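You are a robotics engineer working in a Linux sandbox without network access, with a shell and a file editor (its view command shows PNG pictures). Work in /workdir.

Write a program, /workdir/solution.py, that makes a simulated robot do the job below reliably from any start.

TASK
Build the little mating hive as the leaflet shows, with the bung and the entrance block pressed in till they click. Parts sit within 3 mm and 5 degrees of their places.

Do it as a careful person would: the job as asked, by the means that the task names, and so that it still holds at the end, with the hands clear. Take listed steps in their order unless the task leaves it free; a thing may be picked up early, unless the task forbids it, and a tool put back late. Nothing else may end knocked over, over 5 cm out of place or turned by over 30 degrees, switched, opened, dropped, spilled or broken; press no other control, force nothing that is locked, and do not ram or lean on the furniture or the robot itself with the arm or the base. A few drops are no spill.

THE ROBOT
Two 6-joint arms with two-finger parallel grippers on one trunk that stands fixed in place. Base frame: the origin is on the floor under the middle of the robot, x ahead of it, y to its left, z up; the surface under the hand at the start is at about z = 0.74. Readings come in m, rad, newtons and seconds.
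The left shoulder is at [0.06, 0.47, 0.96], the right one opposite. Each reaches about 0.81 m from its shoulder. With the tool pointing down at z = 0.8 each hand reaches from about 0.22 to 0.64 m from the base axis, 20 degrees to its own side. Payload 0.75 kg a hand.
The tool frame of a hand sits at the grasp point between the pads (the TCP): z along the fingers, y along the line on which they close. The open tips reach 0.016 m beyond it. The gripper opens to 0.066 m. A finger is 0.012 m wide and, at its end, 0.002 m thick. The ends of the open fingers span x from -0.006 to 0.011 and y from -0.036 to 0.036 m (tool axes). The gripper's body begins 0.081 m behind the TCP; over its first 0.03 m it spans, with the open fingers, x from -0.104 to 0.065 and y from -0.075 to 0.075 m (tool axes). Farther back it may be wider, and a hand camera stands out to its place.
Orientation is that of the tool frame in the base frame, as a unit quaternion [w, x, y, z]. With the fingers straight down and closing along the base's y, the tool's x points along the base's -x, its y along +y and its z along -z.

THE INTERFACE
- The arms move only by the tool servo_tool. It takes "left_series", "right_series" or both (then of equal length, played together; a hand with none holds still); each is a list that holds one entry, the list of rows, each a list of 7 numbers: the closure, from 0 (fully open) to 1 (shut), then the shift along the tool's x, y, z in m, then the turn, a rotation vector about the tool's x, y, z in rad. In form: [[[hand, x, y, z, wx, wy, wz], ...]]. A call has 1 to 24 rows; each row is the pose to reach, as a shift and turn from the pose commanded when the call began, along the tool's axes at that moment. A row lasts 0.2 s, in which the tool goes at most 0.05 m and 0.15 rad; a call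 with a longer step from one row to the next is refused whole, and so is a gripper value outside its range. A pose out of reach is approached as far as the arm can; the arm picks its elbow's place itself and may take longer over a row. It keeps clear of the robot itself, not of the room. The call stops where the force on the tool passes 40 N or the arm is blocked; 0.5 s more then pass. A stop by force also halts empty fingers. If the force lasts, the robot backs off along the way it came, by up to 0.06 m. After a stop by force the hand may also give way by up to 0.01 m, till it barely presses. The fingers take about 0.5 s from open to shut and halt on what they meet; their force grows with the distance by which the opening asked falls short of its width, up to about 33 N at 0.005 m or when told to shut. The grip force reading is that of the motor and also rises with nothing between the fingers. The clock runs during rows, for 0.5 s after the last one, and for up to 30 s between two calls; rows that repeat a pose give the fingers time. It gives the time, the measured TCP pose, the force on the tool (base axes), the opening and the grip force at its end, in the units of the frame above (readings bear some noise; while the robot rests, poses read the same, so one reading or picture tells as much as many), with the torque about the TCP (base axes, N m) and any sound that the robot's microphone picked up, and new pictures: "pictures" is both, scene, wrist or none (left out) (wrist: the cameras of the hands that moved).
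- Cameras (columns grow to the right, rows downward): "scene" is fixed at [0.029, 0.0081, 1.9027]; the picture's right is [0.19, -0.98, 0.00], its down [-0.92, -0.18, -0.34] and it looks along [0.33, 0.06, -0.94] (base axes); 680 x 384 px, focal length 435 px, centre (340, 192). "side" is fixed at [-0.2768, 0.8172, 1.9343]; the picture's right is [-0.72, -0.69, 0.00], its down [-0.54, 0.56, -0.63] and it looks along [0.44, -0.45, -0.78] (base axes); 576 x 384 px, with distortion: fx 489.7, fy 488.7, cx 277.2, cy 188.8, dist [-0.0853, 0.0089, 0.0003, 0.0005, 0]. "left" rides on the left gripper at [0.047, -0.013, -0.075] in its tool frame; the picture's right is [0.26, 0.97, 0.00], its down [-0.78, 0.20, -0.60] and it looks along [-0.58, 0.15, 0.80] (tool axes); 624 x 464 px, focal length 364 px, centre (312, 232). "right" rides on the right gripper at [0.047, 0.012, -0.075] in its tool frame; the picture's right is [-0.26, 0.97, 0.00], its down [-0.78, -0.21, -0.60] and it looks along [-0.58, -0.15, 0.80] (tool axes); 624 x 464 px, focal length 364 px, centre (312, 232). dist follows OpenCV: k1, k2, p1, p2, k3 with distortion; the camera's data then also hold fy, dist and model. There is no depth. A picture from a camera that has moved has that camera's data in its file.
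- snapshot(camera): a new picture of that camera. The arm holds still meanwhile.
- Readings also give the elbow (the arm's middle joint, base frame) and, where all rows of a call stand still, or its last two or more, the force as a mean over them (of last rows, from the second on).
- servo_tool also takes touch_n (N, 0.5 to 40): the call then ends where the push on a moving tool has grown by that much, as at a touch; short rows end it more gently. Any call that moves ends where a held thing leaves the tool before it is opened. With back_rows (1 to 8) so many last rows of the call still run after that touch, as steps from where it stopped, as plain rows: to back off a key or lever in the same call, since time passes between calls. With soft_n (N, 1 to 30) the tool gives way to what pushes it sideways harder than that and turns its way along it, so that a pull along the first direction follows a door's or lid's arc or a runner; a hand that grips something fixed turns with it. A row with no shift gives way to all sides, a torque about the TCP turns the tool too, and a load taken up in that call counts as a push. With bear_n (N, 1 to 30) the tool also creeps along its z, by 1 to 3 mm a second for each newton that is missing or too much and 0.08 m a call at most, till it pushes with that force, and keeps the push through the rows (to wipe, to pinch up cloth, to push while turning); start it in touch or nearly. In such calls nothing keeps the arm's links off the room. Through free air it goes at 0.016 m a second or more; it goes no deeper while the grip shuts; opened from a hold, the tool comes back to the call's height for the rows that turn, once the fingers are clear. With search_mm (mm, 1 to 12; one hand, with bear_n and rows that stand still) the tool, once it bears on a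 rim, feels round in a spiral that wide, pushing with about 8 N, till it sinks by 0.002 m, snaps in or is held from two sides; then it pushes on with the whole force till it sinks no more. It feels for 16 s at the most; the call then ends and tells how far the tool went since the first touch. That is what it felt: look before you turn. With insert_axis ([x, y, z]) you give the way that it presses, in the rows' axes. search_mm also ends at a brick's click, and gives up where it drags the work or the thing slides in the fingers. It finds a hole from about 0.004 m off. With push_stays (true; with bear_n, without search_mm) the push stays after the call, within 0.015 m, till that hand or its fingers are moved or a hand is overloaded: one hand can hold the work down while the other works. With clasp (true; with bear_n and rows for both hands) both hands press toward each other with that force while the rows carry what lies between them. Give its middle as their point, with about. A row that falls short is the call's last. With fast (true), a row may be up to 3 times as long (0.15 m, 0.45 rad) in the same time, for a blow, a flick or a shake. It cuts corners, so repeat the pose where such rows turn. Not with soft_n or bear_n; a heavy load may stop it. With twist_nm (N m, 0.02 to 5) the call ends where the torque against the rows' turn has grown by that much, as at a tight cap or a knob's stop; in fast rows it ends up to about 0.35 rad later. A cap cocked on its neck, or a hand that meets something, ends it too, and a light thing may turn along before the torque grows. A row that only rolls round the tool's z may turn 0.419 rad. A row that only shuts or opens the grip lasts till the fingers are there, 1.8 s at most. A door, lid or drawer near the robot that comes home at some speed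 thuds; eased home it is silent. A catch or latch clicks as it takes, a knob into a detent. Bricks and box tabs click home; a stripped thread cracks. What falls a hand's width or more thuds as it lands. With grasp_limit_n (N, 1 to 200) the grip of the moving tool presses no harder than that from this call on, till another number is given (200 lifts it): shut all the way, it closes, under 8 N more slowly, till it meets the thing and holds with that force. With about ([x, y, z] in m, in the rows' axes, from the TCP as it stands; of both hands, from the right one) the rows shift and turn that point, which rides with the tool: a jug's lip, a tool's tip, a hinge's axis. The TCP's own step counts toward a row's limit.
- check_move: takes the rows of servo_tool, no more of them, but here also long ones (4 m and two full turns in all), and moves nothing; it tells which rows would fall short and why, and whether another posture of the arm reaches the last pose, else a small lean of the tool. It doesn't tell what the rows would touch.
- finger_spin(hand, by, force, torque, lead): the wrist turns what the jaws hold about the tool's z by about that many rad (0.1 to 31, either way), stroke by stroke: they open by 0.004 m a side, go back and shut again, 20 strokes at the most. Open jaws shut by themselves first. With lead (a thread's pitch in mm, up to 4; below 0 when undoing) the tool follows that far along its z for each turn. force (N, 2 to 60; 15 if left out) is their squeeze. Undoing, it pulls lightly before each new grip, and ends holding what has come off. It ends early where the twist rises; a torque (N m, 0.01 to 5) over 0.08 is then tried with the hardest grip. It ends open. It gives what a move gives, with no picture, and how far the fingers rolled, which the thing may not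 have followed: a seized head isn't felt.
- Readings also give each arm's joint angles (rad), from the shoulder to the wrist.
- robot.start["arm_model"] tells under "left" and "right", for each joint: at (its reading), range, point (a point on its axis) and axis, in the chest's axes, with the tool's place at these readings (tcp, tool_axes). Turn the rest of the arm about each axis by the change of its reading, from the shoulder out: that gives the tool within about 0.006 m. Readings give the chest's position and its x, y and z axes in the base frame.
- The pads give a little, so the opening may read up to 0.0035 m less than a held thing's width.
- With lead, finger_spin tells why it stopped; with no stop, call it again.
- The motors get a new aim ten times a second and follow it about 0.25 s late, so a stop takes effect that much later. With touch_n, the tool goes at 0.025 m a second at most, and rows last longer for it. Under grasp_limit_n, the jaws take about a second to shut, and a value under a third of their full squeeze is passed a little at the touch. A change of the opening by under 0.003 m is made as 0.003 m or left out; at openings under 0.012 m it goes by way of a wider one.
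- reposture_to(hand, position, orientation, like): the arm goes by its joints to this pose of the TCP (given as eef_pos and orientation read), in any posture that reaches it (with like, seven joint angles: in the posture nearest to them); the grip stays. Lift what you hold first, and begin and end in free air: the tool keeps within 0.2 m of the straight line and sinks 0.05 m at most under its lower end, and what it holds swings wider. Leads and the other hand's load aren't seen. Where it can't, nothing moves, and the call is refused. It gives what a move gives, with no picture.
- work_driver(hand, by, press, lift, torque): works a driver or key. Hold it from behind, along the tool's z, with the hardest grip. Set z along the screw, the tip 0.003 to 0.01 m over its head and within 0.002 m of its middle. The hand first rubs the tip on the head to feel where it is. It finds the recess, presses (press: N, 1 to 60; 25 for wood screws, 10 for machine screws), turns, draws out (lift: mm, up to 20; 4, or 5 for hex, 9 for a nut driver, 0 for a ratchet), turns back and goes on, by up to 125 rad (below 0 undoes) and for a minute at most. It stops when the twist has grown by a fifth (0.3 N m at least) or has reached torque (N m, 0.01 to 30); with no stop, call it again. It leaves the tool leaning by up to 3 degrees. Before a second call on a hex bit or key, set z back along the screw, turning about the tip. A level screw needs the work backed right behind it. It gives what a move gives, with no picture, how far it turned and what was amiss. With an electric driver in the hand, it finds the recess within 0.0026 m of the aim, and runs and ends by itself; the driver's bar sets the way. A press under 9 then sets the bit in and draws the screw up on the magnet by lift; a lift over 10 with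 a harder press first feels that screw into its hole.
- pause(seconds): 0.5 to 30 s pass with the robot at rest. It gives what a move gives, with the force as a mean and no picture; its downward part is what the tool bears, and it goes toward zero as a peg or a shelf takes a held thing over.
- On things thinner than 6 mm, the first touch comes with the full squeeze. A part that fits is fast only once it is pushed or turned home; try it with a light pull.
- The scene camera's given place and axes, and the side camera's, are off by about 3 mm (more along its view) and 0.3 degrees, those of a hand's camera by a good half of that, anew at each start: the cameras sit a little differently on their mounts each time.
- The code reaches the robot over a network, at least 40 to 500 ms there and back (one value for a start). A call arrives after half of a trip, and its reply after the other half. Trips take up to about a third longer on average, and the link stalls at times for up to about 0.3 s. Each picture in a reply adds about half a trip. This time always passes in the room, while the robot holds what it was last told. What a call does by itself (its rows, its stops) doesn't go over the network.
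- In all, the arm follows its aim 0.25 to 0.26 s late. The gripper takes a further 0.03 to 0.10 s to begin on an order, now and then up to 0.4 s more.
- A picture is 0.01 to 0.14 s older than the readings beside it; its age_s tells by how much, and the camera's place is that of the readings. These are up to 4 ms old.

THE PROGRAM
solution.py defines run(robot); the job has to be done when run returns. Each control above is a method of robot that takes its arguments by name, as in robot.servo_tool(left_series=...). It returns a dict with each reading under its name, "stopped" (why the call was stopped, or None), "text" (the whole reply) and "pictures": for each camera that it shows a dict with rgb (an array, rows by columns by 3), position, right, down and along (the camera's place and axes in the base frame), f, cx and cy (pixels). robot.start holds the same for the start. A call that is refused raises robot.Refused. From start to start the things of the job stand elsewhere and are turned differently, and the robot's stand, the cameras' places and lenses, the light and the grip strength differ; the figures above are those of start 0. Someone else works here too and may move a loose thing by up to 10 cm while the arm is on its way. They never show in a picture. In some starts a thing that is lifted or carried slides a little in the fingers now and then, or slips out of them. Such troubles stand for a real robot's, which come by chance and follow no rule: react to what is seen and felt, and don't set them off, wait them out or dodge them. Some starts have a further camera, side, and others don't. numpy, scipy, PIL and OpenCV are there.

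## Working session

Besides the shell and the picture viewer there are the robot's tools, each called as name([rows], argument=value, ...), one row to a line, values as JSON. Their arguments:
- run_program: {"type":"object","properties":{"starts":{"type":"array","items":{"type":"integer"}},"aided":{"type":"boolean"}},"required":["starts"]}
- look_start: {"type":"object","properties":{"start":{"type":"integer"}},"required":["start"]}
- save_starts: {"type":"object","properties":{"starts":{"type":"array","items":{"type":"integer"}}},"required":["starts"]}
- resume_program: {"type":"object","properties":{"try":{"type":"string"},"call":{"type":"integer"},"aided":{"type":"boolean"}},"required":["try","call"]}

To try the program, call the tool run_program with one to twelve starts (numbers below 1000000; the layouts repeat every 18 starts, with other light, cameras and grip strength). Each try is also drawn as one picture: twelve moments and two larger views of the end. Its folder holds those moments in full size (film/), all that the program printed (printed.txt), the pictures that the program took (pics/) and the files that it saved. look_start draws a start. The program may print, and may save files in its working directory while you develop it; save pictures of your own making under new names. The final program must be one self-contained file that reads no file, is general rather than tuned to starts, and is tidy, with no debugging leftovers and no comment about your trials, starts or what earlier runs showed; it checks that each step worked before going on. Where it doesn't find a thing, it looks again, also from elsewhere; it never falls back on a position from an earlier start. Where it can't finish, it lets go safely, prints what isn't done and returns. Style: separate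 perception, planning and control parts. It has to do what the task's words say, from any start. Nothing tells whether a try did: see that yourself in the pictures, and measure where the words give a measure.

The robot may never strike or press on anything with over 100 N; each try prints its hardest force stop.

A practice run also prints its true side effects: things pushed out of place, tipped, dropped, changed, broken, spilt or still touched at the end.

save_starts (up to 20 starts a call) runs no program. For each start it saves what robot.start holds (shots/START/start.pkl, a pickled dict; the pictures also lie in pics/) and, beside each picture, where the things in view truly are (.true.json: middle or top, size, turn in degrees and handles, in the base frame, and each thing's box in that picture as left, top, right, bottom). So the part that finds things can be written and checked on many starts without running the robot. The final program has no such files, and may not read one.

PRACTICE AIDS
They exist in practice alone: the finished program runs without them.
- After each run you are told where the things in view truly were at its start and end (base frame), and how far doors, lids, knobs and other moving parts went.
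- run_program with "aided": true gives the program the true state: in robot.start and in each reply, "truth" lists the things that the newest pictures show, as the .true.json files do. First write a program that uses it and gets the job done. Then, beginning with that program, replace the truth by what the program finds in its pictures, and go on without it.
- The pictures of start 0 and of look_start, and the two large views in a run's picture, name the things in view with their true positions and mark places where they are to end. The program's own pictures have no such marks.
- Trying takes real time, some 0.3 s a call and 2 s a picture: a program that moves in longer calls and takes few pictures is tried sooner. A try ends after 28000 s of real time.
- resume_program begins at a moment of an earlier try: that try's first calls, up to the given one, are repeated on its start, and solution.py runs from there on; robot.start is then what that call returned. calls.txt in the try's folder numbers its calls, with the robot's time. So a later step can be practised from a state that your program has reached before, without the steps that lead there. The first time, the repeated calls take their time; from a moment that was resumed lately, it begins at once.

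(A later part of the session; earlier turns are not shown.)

View /workdir/view/w.png

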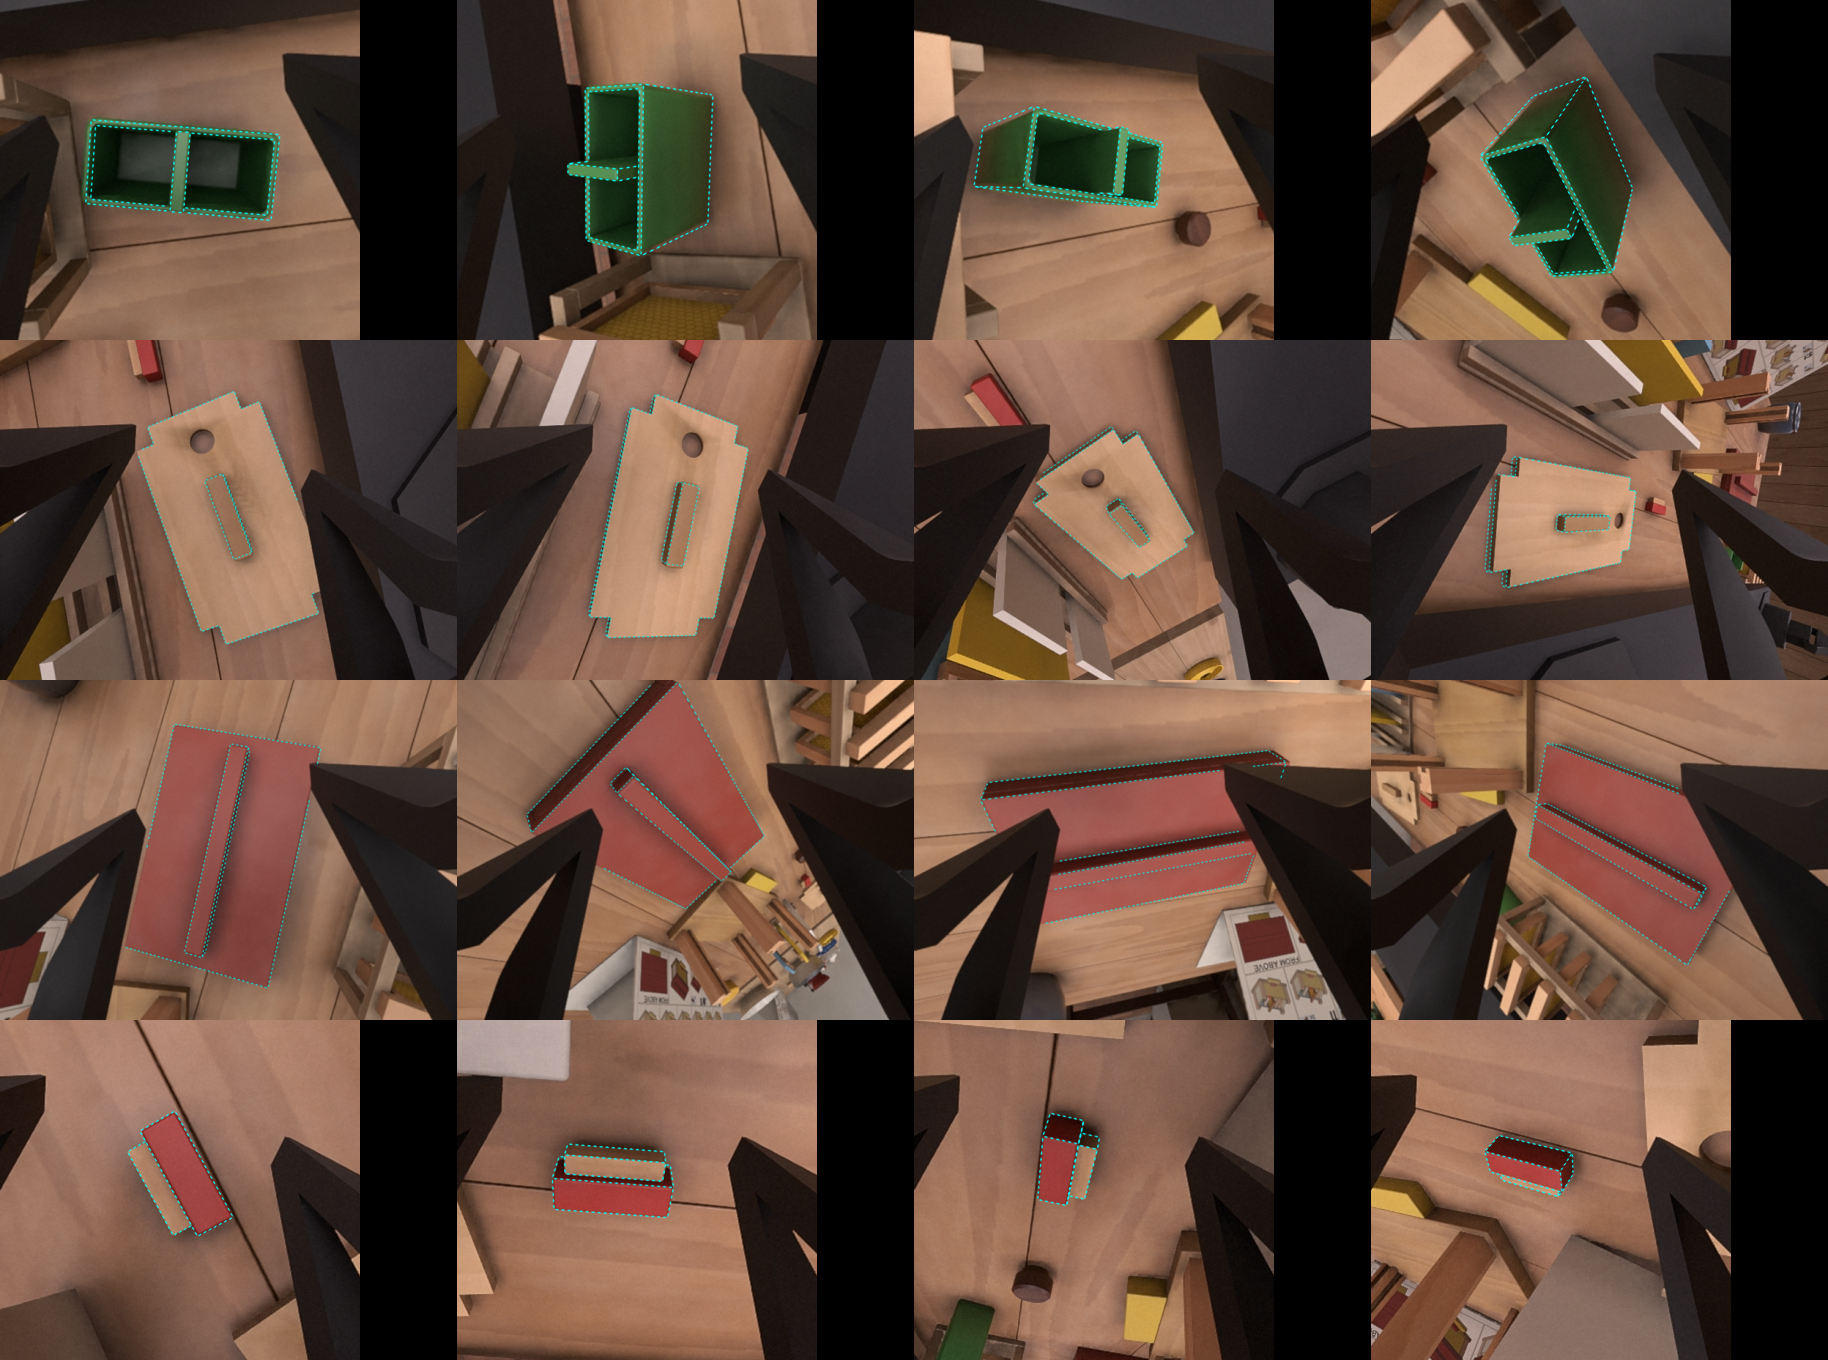

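```bash
cd /workdir && ls -la . dev runs && wc -l dev/*.py
```

```text
.:
total 44
drwxr-xr-x  8 agent agent 4096 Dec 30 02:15 .
drwxr-xr-x 22 root  root  4096 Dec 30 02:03 ..
drwxr-xr-x  2 agent agent 4096 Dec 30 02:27 dev
drwxr-xr-x  2 agent agent 4096 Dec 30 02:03 pics
drwxr-xr-x  9 agent agent 4096 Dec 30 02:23 runs
drwxr-xr-x 20 agent agent 4096 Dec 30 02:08 shots
-rw-r--r--  1 agent agent 6903 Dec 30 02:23 solution.py
drwxr-xr-x  3 agent agent 4096 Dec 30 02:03 start0
drwxr-xr-x  2 agent agent 4096 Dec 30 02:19 view

dev:
total 48
drwxr-xr-x 2 agent agent 4096 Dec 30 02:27 .
drwxr-xr-x 8 agent agent 4096 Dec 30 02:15 ..
-rw-r--r-- 1 agent agent 9689 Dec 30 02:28 core.py
-rw-r--r-- 1 agent agent  981 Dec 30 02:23 ex1.py
-rw-r--r-- 1 agent agent 3491 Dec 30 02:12 exlib.py
-rw-r--r-- 1 agent agent 2431 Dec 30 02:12 kin.py
-rw-r--r-- 1 agent agent  751 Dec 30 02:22 pics.py
-rw-r--r-- 1 agent agent 1643 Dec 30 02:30 shapes.py
-rw-r--r-- 1 agent agent  577 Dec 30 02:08 truth.py
-rw-r--r-- 1 agent agent  985 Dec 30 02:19 zoom.py

runs:
total 36
drwxr-xr-x 9 agent agent 4096 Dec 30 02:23 .
drwxr-xr-x 8 agent agent 4096 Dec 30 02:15 ..
drwxr-xr-x 3 agent agent 4096 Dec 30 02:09 002_start7
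drwxr-xr-x 4 agent agent 4096 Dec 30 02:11 003_start12
drwxr-xr-x 4 agent agent 4096 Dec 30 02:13 004_start12
drwxr-xr-x 4 agent agent 4096 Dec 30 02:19 005_start12
drwxr-xr-x 4 agent agent 4096 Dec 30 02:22 006_start1
drwxr-xr-x 4 agent agent 4096 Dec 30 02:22 006_start12
drwxr-xr-x 4 agent agent 4096 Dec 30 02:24 007_start12
  159 dev/core.py
   22 dev/ex1.py
   55 dev/exlib.py
   50 dev/kin.py
   14 dev/pics.py
   29 dev/shapes.py
   13 dev/truth.py
   14 dev/zoom.py
  356 total
```

```bash
cd /workdir && cat dev/kin.py dev/exlib.py dev/core.py dev/shapes.py
```

```text
import numpy as np
from scipy.spatial.transform import Rotation as Rot
def rv(v): return Rot.from_rotvec(v).as_matrix()
def pose(R,p):
    T=np.eye(4);T[:3,:3]=R;T[:3,3]=p;return T
class Kin:
    def __init__(s,start,hand):
        m=start['arm_model'][hand]
        s.use=[0,1,3,4,5,6]
        s.at=np.array(m['at'])[s.use];s.ax=np.array(m['axis'])[s.use];s.ax/=np.linalg.norm(s.ax,axis=1)[:,None]
        s.pt=np.array(m['point'])[s.use]+start['chest position'];s.rng=np.array(m['range'])[s.use]
        R=Rot.from_matrix(np.array(m['tool_axes']).T).as_matrix()
        s.T0=pose(R,np.array(m['tcp'])+start['chest position'])
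    def fk(s,q,jac=False):
        T=np.eye(4);A=[];P=[]
        for a,p,d in zip(s.ax,s.pt,np.asarray(q)-s.at):
            A.append(T[:3,:3]@a);P.append(T[:3,:3]@p+T[:3,3])
            R=rv(a*d);T=T@pose(R,p-R@p)
        T=T@s.T0
        if jac:
            A=np.array(A);P=np.array(P)
            return T,np.vstack([np.cross(A,T[:3,3]-P).T,A.T]),A,P
        return T
    def ik(s,T,q):
        q=np.array(q,float)
        for i in range(60):
            F,J,_,_=s.fk(q,True)
            e=np.r_[T[:3,3]-F[:3,3],Rot.from_matrix(T[:3,:3]@F[:3,:3].T).as_rotvec()]
            if np.abs(e).max()<1e-5: return q,True
            d=np.linalg.solve(J.T@J+1e-4*np.eye(6),J.T@e);d*=min(1,0.3/np.abs(d).max())
            q=np.clip(q+d,s.rng[:,0],s.rng[:,1])
        return q,False
def Rz(a): c,s=np.cos(a),np.sin(a);return np.array([[c,-s,0],[s,c,0],[0,0,1.]])
def Ry(a): c,s=np.cos(a),np.sin(a);return np.array([[c,0,s],[0,1.,0],[-s,0,c]])
def Rx(a): c,s=np.cos(a),np.sin(a);return np.array([[1.,0,0],[0,c,-s],[0,s,c]])
def aik(hand,T,flip=False):
    sg=-1 if hand=='left' else 1
    W=T[:3,3]-0.1997*T[:3,2]-np.array([0.06,-sg*0.47,0.96])
    a=np.arctan2(W[1],W[0]);r=np.hypot(W[0],W[1]);d=np.hypot(r,W[2])
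    L1=np.hypot(0.0596,0.3);L2=0.3;off=np.arctan2(0.0596,0.3)
    c=(d*d-L1*L1-L2*L2)/(2*L1*L2)
    if abs(c)>1: return None
    e=np.arccos(c);t1=np.arctan2(r,W[2])-np.arctan2(L2*np.sin(e),L1+L2*np.cos(e))
    q1=t1-off;q2=e+off
    M=(Rz(a)@Ry(q1+q2)).T@T[:3,:3]
    s=-1 if flip else 1
    q4=s*np.arccos(np.clip(M[2,2],-1,1));q3=np.arctan2(s*M[1,2],s*M[0,2]);q5=np.arctan2(s*M[2,1],-s*M[2,0])
    q=np.array([sg*a,q1,q2,sg*q3,q4,sg*q5])
    lo=np.array([-3.05,-1.81,0.035,-3.05,-1.83,-3.05]);hi=np.array([3.05,1.22,3.1,3.05,2.199,3.05])
    return q if (q>lo).all() and (q<hi).all() else None
import pickle
def q2R(q): return Rot.from_quat(list(q[1:])+[q[0]]).as_matrix()
class Arm:
    def __init__(s,robot,hand):
        s.r=robot;s.h=hand;s.k=Kin(robot.start,hand);s.upd(robot.start);s.cmd=s.T.copy();s.grip=0
        p=robot.start['pictures'].get(hand) or robot.snapshot(camera=hand)['pictures'][hand]
        s.X=np.linalg.inv(s.T)@pose(np.array([p['right'],p['down'],p['along']]).T,p['position'])
    def upd(s,o):
        s.o=o;s.q=np.array(o[s.h+'_joint angles'])[s.k.use];s.T=pose(q2R(o[s.h+'_orientation']),o[s.h+'_eef_pos'])
        s.F=np.array(o[s.h+'_ft_force']);s.w=o[s.h+'_width']
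    def go(s,T,grip=None,pictures='none',step=0.04,hold=0,**kw):
        if grip is not None: s.grip=grip
        while True:
            D=np.linalg.inv(s.cmd)@T;w=Rot.from_matrix(D[:3,:3]).as_rotvec()
            n=int(max(1,np.ceil(np.linalg.norm(D[:3,3])/step),np.ceil(np.linalg.norm(w)/0.14)))
            m=min(n,24-hold)
            rows=[[float(s.grip),*map(float,D[:3,3]*i/n),*map(float,w*i/n)] for i in range(1,m+1)]
            rows+=[rows[-1]]*hold
            o=s.r.servo_tool(**{s.h+'_series':[rows]},pictures=pictures if m==n else 'none',**kw)
            s.cmd=s.cmd@pose(rv(w*m/n),D[:3,3]*m/n);s.upd(o)
            E=np.linalg.inv(s.cmd)@s.T
            print(s.h,'t',o['time'],'pos',s.T[:3,3].round(4),'err',((s.T[:3,3]-s.cmd[:3,3])*1e3).round(1),np.degrees(Rot.from_matrix(s.T[:3,:3]@s.cmd[:3,:3].T).as_rotvec()).round(2),'F',s.F,'w',s.w,'q',s.q,o['stopped'] or '')
            LOG.append(dict(h=s.h,cmd=s.cmd.copy(),o={k:v for k,v in o.items()}))
            if o['stopped']: print(o['text']); s.cmd=s.T.copy()
            if m==n or o['stopped']: return o
LOG=[]
def save(): pickle.dump(LOG,open('log.pkl','wb'))
def camlook(X,eye,at,down):
    z=np.array(at,float)-eye;z/=np.linalg.norm(z);x=np.cross(down,z);x/=np.linalg.norm(x)
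    return pose(np.array([x,np.cross(z,x),z]).T,eye)@np.linalg.inv(X)
def view(a,at,dirn,d,pictures='wrist',minz=0.9,dry=False):
    """camera at at+dirn*d looking at at; roll chosen for reach, nearest to present joints"""
    dirn=np.array(dirn,float)/np.linalg.norm(dirn);at=np.array(at,float);best=None
    for dd in d*np.array([1,1.15,1.3,1.5,1.8]):
        T0=camlook(np.eye(4),at+dirn*dd,at,np.array([0.3,0.01,1.]))
        for roll in np.arange(0,2*np.pi,0.1):
            T=T0@pose(Rz(roll),[0,0,0])@np.linalg.inv(a.X)
            q=aik(a.h,T)
            if q is None or q[2]<0.45 or abs(q[5])>2.9 or abs(q[3])>1.6 or q[4]<0.2: continue
            if min((T@np.array([x,y,z,1]))[2] for x,y,z in [(0,.036,.016),(0,-.036,.016),(-.104,.075,-.081),(-.104,-.075,-.081),(.065,.075,-.081),(.065,-.075,-.081)])<minz: continue
            c=np.abs(q-a.q).sum()
            if best is None or c<best[0]: best=(c,T,q,dd)
        if best: break
    print('view',a.h,at.round(3),None if best is None else (best[2].round(2),round(best[3],3)))
    if best and not dry: a.jgo(best[1],best[2]);a.go(best[1],pictures=pictures)
def jgo(s,T,q):
    n=int(np.ceil(np.abs(q-s.q).max()/0.08))+1;q0=s.q.copy()
    path=[s.k.fk(q0+(q-q0)*i/n) for i in range(1,n+1)]
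    while path:
        part,path=path[:20],path[20:];rows=[]
        for P in part:
            D=np.linalg.inv(s.cmd)@P;rows.append([float(s.grip),*map(float,D[:3,3]),*map(float,Rot.from_matrix(D[:3,:3]).as_rotvec())])
        o=s.r.servo_tool(**{s.h+'_series':[rows]},fast=True);s.cmd=part[-1];s.upd(o)
        if o['stopped']: print(o['text']);s.cmd=s.T.copy();return
Arm.jgo=jgo
import numpy as np, cv2
from scipy.spatial.transform import Rotation as Rot
from kin import pose,Rx,Ry,Rz,rv
def inv(T): return pose(T[:3,:3].T,-T[:3,:3].T@T[:3,3])
def app(T,P): return np.asarray(P)@T[:3,:3].T+T[:3,3]
def expm(d): return pose(rv(d[3:]),d[:3])
def logm(T): return np.r_[T[:3,3],Rot.from_matrix(T[:3,:3]).as_rotvec()]
def planar(x,y,yaw,z=0.74): return pose(Rz(yaw),[x,y,z])
class Shape:
    """boxes: (x0,x1,y0,y1,z0,z1,colour) in mm; colour None cuts"""
    def __init__(s,boxes):
        B=np.array([b[:6] for b in boxes],float).reshape(-1,3,2);B.sort(axis=2)
        s.grid=[np.unique(B[:,a]) for a in range(3)]
        names=[None]+sorted({b[6] for b in boxes if b[6]})
        V=np.zeros([len(g)+1 for g in s.grid],int)
        for b,box in zip(B,boxes):
            V[tuple(slice(*(np.searchsorted(s.grid[a],b[a])+1)) for a in range(3))]=names.index(box[6])
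        s.idx=[]
        for a in range(3):
            o=[k for k in range(3) if k!=a];W=V.transpose(o+[a])
            q=[W[:-1,:-1],W[1:,:-1],W[1:,1:],W[:-1,1:]]
            flat=((q[0]==q[1])&(q[2]==q[3]))|((q[0]==q[3])&(q[1]==q[2]))
            edge=~flat&((q[0]==0)|(q[1]==0)|(q[2]==0)|(q[3]==0))
            code=edge*(1+q[0]+8*q[1]+64*q[2]+512*q[3])
            for i,j in zip(*np.nonzero(edge.any(axis=2))):
                c=code[i,j];br=np.nonzero(np.diff(c))[0]
                for k0,k1 in zip(br[:-1],br[1:]):
                    if c[k0+1]:
                        e=np.zeros((2,3),int);e[:,o[0]]=i;e[:,o[1]]=j;e[:,a]=k0,k1;s.idx.append(e)
        s.idx=np.array(s.idx)
        s.edges=np.stack([s.grid[a][s.idx[:,:,a]] for a in range(3)],-1)/1000
        s.solid=B[[b[6] is not None for b in boxes]]/1000
class View:
    def __init__(s,p,mask=None):
        s.T=pose(Rot.from_matrix(np.array([p['right'],p['down'],p['along']]).T).as_matrix(),p['position']);s.T0=s.T.copy()
        s.f=p['f'];s.c=np.array([p['cx'],p['cy']])-0.5;s.rgb=p['rgb'];s.im=cv2.GaussianBlur(p['rgb'].astype('f4'),(0,0),0.6)
        s.h,s.w=s.im.shape[:2];s.mask=mask if mask is not None else np.zeros((s.h,s.w),bool)
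    def proj(s,P):
        C=app(inv(s.T),P);return C[...,:2]/np.maximum(C[...,2:],1e-3)*s.f+s.c
def hidden(eye,P,things):
    h=np.zeros(len(P),bool)
    for sh,T in things:
        I=inv(T);o=app(I,eye);d=app(I,P)-o;d[np.abs(d)<1e-9]=1e-9
        t=((sh.solid+[0.00008,-0.00008])[None]-o[None,None,:,None])/d[:,None,:,None]
        t0=t.min(3).max(2);t1=t.max(3).min(2)
        h|=((t0<t1)&(t0<1)&(t1>0)).any(1)
    return h
def pieces(v,sh,T,things,L=10):
    E=app(T,sh.edges);C=app(inv(v.T),E);ok=(C[...,2]>0.02).all(1)
    U=v.proj(E);n=np.where(ok,np.clip(np.round(np.linalg.norm(U[:,1]-U[:,0],axis=1)/L+0.15),0,60),0).astype(int)
    e=np.repeat(np.arange(len(E)),n);k=np.concatenate([np.arange(m) for m in n]);fr=(k+0.5)/n[e]
    D=E[e,1]-E[e,0];P=E[e,0]+D*fr[:,None];h=D*(0.35/n[e])[:,None]
    u=v.proj(P);t=v.proj(P+h)-u
    ok=(u>4).all(1)&(u<[v.w-5,v.h-5]).all(1);ui=np.clip(u.round().astype(int),0,[v.w-1,v.h-1]);ok&=~v.mask[ui[:,1],ui[:,0]]
    for sg in(-1,1): i=np.nonzero(ok)[0];ok[i]=~hidden(v.T[:3,3],(P+sg*h)[i],things)
    return e[ok],fr[ok],P[ok],u[ok],t[ok]
def measure(v,u,t,R,sig):
    n=np.c_[-t[:,1],t[:,0]]/np.linalg.norm(t,axis=1)[:,None]
    s=np.arange(-R-2,R+2.1,0.5);G=u[:,None,None]+np.linspace(-1,1,5)[None,:,None,None]*t[:,None,None]+s[None,None,:,None]*n[:,None,None]
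    G=G.reshape(-1,len(s),2).astype('f4')
    p=cv2.remap(v.im,G[...,0],G[...,1],cv2.INTER_CUBIC,borderMode=cv2.BORDER_REPLICATE).reshape(len(u),5,len(s),3).mean(1)
    g=p[:,2:]-p[:,:-2];g=g+1.0*(g-g.mean(2,keepdims=True));m=np.linalg.norm(g,axis=2);s=s[1:-1]
    pk=(m[:,1:-1]>m[:,:-2])&(m[:,1:-1]>=m[:,2:])
    sc=pk*(m[:,1:-1]/(m[:,1:-1]+8))*np.exp(-0.5*(s[1:-1]/sig)**2)
    j=sc.argmax(1)+1;i=np.arange(len(u));a,b,c=m[i,j-1],m[i,j],m[i,j+1]
    d=s[j]+0.5*np.clip(0.5*(a-c)/np.minimum(a-2*b+c,-1e-6),-1,1)
    w=np.where(sc.max(1)>0,b**2/(b**2+25),0)*(b>2)
    return n,d,w
def draw(v,things,scale=1,show=None):
    im=cv2.resize(v.rgb,None,fx=scale,fy=scale,interpolation=cv2.INTER_CUBIC)
    for sh,T in (show or things):
        e,fr,P,u,t=pieces(v,sh,T,things,6)
        for a,b in zip(u-t*0.6,u+t*0.6): cv2.line(im,tuple((((a+.5)*scale-.5)*16).astype(int)),tuple((((b+.5)*scale-.5)*16).astype(int)),(0,255,255),1,cv2.LINE_AA,4)
    return im
def orimaps(v,sig):
    im=v.im+1.0*(v.im-v.im.mean(2,keepdims=True));gx=cv2.Sobel(im,-1,1,0)/8;gy=cv2.Sobel(im,-1,0,1)/8;out=[]
    for a in np.arange(12)*np.pi/12:
        c,s=np.cos(a),np.sin(a);m=np.linalg.norm(gx*c+gy*s,axis=2)-1.5*np.linalg.norm(gy*c-gx*s,axis=2);m=np.maximum(m,0).astype('f4')
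        m=m/(m+5);m[v.mask]=0.1;out.append(cv2.GaussianBlur(m,(0,0),sig))
    return np.array(out)
def coarse(v,things,R=45):
    P=[];U=[];Tn=[]
    for sh,T in things: e,fr,p,u,t=pieces(v,sh,T,things,12);P.append(p);U.append(u);Tn.append(t)
    P,U,Tn=map(np.vstack,(P,U,Tn));M=orimaps(v,1.5)
    best=(-1,);T0=v.T.copy();g=np.arange(-R,R+1,2);rng=np.random.default_rng(0)
    for roll in np.radians([-4,-2,0,2,4]):
      for dz in(-0.008,0,0.008):
        v.T=T0@pose(Rz(roll),[0,0,dz]);u=v.proj(P);b=np.round((np.arctan2(Tn[:,0],-Tn[:,1])-roll)/np.pi*12).astype(int)%12
        x=np.clip(u[:,0,None,None].round().astype(int)+g[None,None,:],0,v.w-1);y=np.clip(u[:,1,None,None].round().astype(int)+g[None,:,None],0,v.h-1)
        S=M[b[:,None,None],y,x].mean(0);i,j=np.unravel_index(S.argmax(),S.shape)
        if S[i,j]>best[0]: best=(S[i,j],v.T@pose(rv(np.array([g[i],-g[j],0])/v.f),[0,0,0]))
    v.T=best[1];return best[0]
def bundle(views,things,free=(),shape=(),sched=(6,5,4,3,2,2,1.5,1,1,1),camsig=(0.01,0.1),verbose=True,sym=None):
    """things: list of [shape,T]; free: {index: dof list}; shape: list of indices whose grid is fitted"""
    free=dict(free);nv=len(views);off={};N=6*nv
    for k in free: off[k]=N;N+=6
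    goff={}
    for k in shape:
        for a in range(3): goff[k,a]=N;N+=len(things[k][0].grid[a])
    g0={ka:things[ka[0]][0].grid[ka[1]].copy() for ka in goff}
    for it,sig in enumerate(sched):
        H=np.zeros((N,N));g=np.zeros(N);st=[]
        for iv,v in enumerate(views):
            rs=[]
            for k,(sh,T) in enumerate(things):
                e,fr,P,u,t=pieces(v,sh,T,things)
                if not len(e): continue
                n,d,w=measure(v,u,t,int(2*sig+1),sig);w=w/(1+(d/(0.45*sig))**2)**2/0.3**2
                C=app(inv(v.T),P);a=np.c_[n,-(n*C[:,:2]).sum(1)/C[:,2]]*(v.f/C[:,2:])
                J=np.zeros((len(e),N));J[:,6*iv:6*iv+6]=-np.c_[a,np.cross(C,a)]
                ao=a@v.T[:3,:3].T@T[:3,:3]
                if k in free: J[:,off[k]:off[k]+6]=np.c_[ao,np.cross(app(inv(T),P),ao)]
                if k in shape and sig<3:
                    for ax in range(3): J[np.arange(len(e)),goff[k,ax]+sh.idx[e,0,ax]]=ao[:,ax]*(sh.idx[e,0,ax]==sh.idx[e,1,ax])
                H+=J.T@(J*w[:,None]);g+=J.T@(w*d);rs.append(d)
            rs=np.concatenate(rs);st.append((len(rs),round(float(np.mean(np.abs(rs)<0.7)),2)))
            W=1/np.repeat(camsig,3)**2;i=np.arange(6*iv,6*iv+6);H[i,i]+=W;g[i]-=W*logm(inv(v.T0)@v.T)
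        for k,dof in free.items():
            for j in range(6): H[off[k]+j,off[k]+j]+=1e2 if j in dof else 1e14
        for (k,a),o in goff.items():
            gr=things[k][0].grid[a];i=np.arange(o,o+len(gr));W=np.full(len(gr),1/0.003**2);W[[0,-1]]=1/0.00003**2
            H[i,i]+=W;g[i]-=W*(gr-g0[k,a])/1000
        x=np.linalg.solve(H,g)
        for iv,v in enumerate(views): v.T=v.T@expm(x[6*iv:6*iv+6])
        for k in free: things[k][1]=things[k][1]@expm(x[off[k]:off[k]+6])
        for (k,a),o in goff.items():
            sh=things[k][0];sh.grid[a]=sh.grid[a]+x[o:o+len(sh.grid[a])]*1000
            sh.edges=np.stack([sh.grid[a][sh.idx[:,:,a]] for a in range(3)],-1)/1000
            if not hasattr(sh,'sidx'): sh.sidx=[np.abs(g0[k,b][None,None]/1000-sh.solid[:,b,:,None]).argmin(2) for b in range(3)]
            sh.solid[:,a]=sh.grid[a][sh.sidx[a]]/1000
    if verbose:
        print(st);C=np.sqrt(np.diag(np.linalg.inv(H)))*1000
        for (k,a),o in goff.items():
            print(k,'xyz'[a],' '.join('%g>%.1f%s'%(p,q,'?' if c>0.4 else '') for p,q,c in zip(g0[k,a],things[k][0].grid[a],C[o:])))
    return st
def darkmask(rgb):
    m=(cv2.GaussianBlur(rgb,(0,0),1.5).max(2)<52).astype('u1');m=cv2.morphologyEx(m,cv2.MORPH_OPEN,np.ones((15,15)))
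    return cv2.dilate(m,np.ones((15,15)))>0
def multistart(v,th,n=8,s=0.003,R=45,D=0.25):
    rng=np.random.default_rng(0)
    if R: coarse(v,th,R)
    T=v.T.copy();best=(-1,)
    for k in range(n):
        d=rng.normal(size=3)*s*(k>0);v.T=T@expm(np.r_[d,d[1]/D,-d[0]/D,0])
        q=bundle([v],th,verbose=False)[0][1]
        if q>best[0]: best=(q,v.T.copy())
    v.T=best[1];return best[0]
def rect(v,T,ax,c,r0,r1,s=4,gain=1.3):
    """view resampled on the plane (axis ax = c mm) of frame T; r0,r1 ranges in mm; s px/mm"""
    o=[k for k in range(3) if k!=ax];a=np.arange(r0[0],r0[1],1/s);b=np.arange(r1[1],r1[0],-1/s)
    P=np.zeros((len(b),len(a),3));P[...,ax]=c;P[...,o[0]]=a[None];P[...,o[1]]=b[:,None]
    u=v.proj(app(T,P/1000)).astype('f4');im=np.clip(cv2.remap(v.rgb,u[...,0],u[...,1],cv2.INTER_CUBIC)*gain,0,255).astype('u1')
    st=10 if s>=4 else 20
    for x in range(int(np.ceil(r0[0]/st))*st,int(r0[1]),st):
        X=int((x-r0[0])*s);cv2.line(im,(X,0),(X,8),(0,255,255));cv2.putText(im,str(x),(X-10,20),0,0.35,(0,255,255))
    for y in range(int(np.ceil(r1[0]/st))*st,int(r1[1]),st):
        Y=int((r1[1]-y)*s);cv2.line(im,(0,Y),(8,Y),(0,255,255));cv2.putText(im,str(y),(10,Y+4),0,0.35,(0,255,255))
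    return im
def sh(x,y,z): return pose(np.eye(3),np.array([x,y,z])/1000)
from core import *
def hive_boxes():
    b=[(-125,125,-78,78,0,15,'pine'),(-55,55,-108,-78,0,14,'yellow')]
    for x in(-1,1):
        for y in(-1,1):
            for x0,x1,y0,y1 in((99,120,52,73),(94,99,65,73),(112,120,47,52),(94,102,47,52),(94,99,52,55)):
                b.append((x*x0,x*x1,y*y0,y*y1,15,140,'beech'))
    return b
def long_wall(side,colour):
    y0,y1=side*4.5,side*12.5
    b=[(-98,98,-4.5,4.5,0,100,colour),(-91.3,58.5,y0,y1,72,84,'beech')]
    return b+[(x0,x1,y0,y1,84,90,'beech') for x0,x1 in((-91.3,-86.3),(-69,-53.5),(-36.5,-21),(-3.5,12.5),(29.8,40),(53.5,58.5))]
def rack():
    return [(-122,122,-70,70,0,8,'grey')]+[(-120,120,y+s*5.2,y+s*14,8,22,'grey') for y in(-52,0,52) for s in(-1,1)]
def rack():
    return [(-122,122,-74,74,0,8,'grey')]+[(-120,120,y+s*5.5,y+s*14.5,8,22,'grey') for y in(-56,0,56) for s in(-1,1)]
def frame():
    return [(-7,7,-43,43,-90,-14,'beech'),(-7,7,-36,36,-83,-14,None),(-1.5,1.5,-36,36,-83,-14,'wax'),(-8,8,-54,54,-14,0,'beech')]
def excluder():
    return [(-2,2,-46,46,-97,-14,'steel'),(-6,6,-54,54,-14,0,'white')]
def holder():
    b=[(-118,118,-58,58,0,6,'grey')]
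    for s in(-1,1):
        b+=[(-117,117,s*47,s*57,86,96,'grey')]+[(t*107,t*117,s*47,s*57,6,86,'grey') for t in(-1,1)]
    return b
def feeder(): return [(-20,20,-44,44,0,78,'green'),(-17.5,17.5,-41.5,41.5,30,78,None),(-17,17,-3,3,30,96,'green')]
def crown(): return [(-111,111,-46,46,0,6,'pine'),(-93,93,-64,64,0,6,'pine'),(-35,35,-7,7,6,22,'beech')]
def roof(): return [(-128.5,128.5,-81.5,81.5,0,28,'red'),(-112,112,-9,9,28,46,'red')]
def block(): return [(-24,24,-16,0,0,16,'red'),(-20,20,0,9,3,13,'pine')]
```

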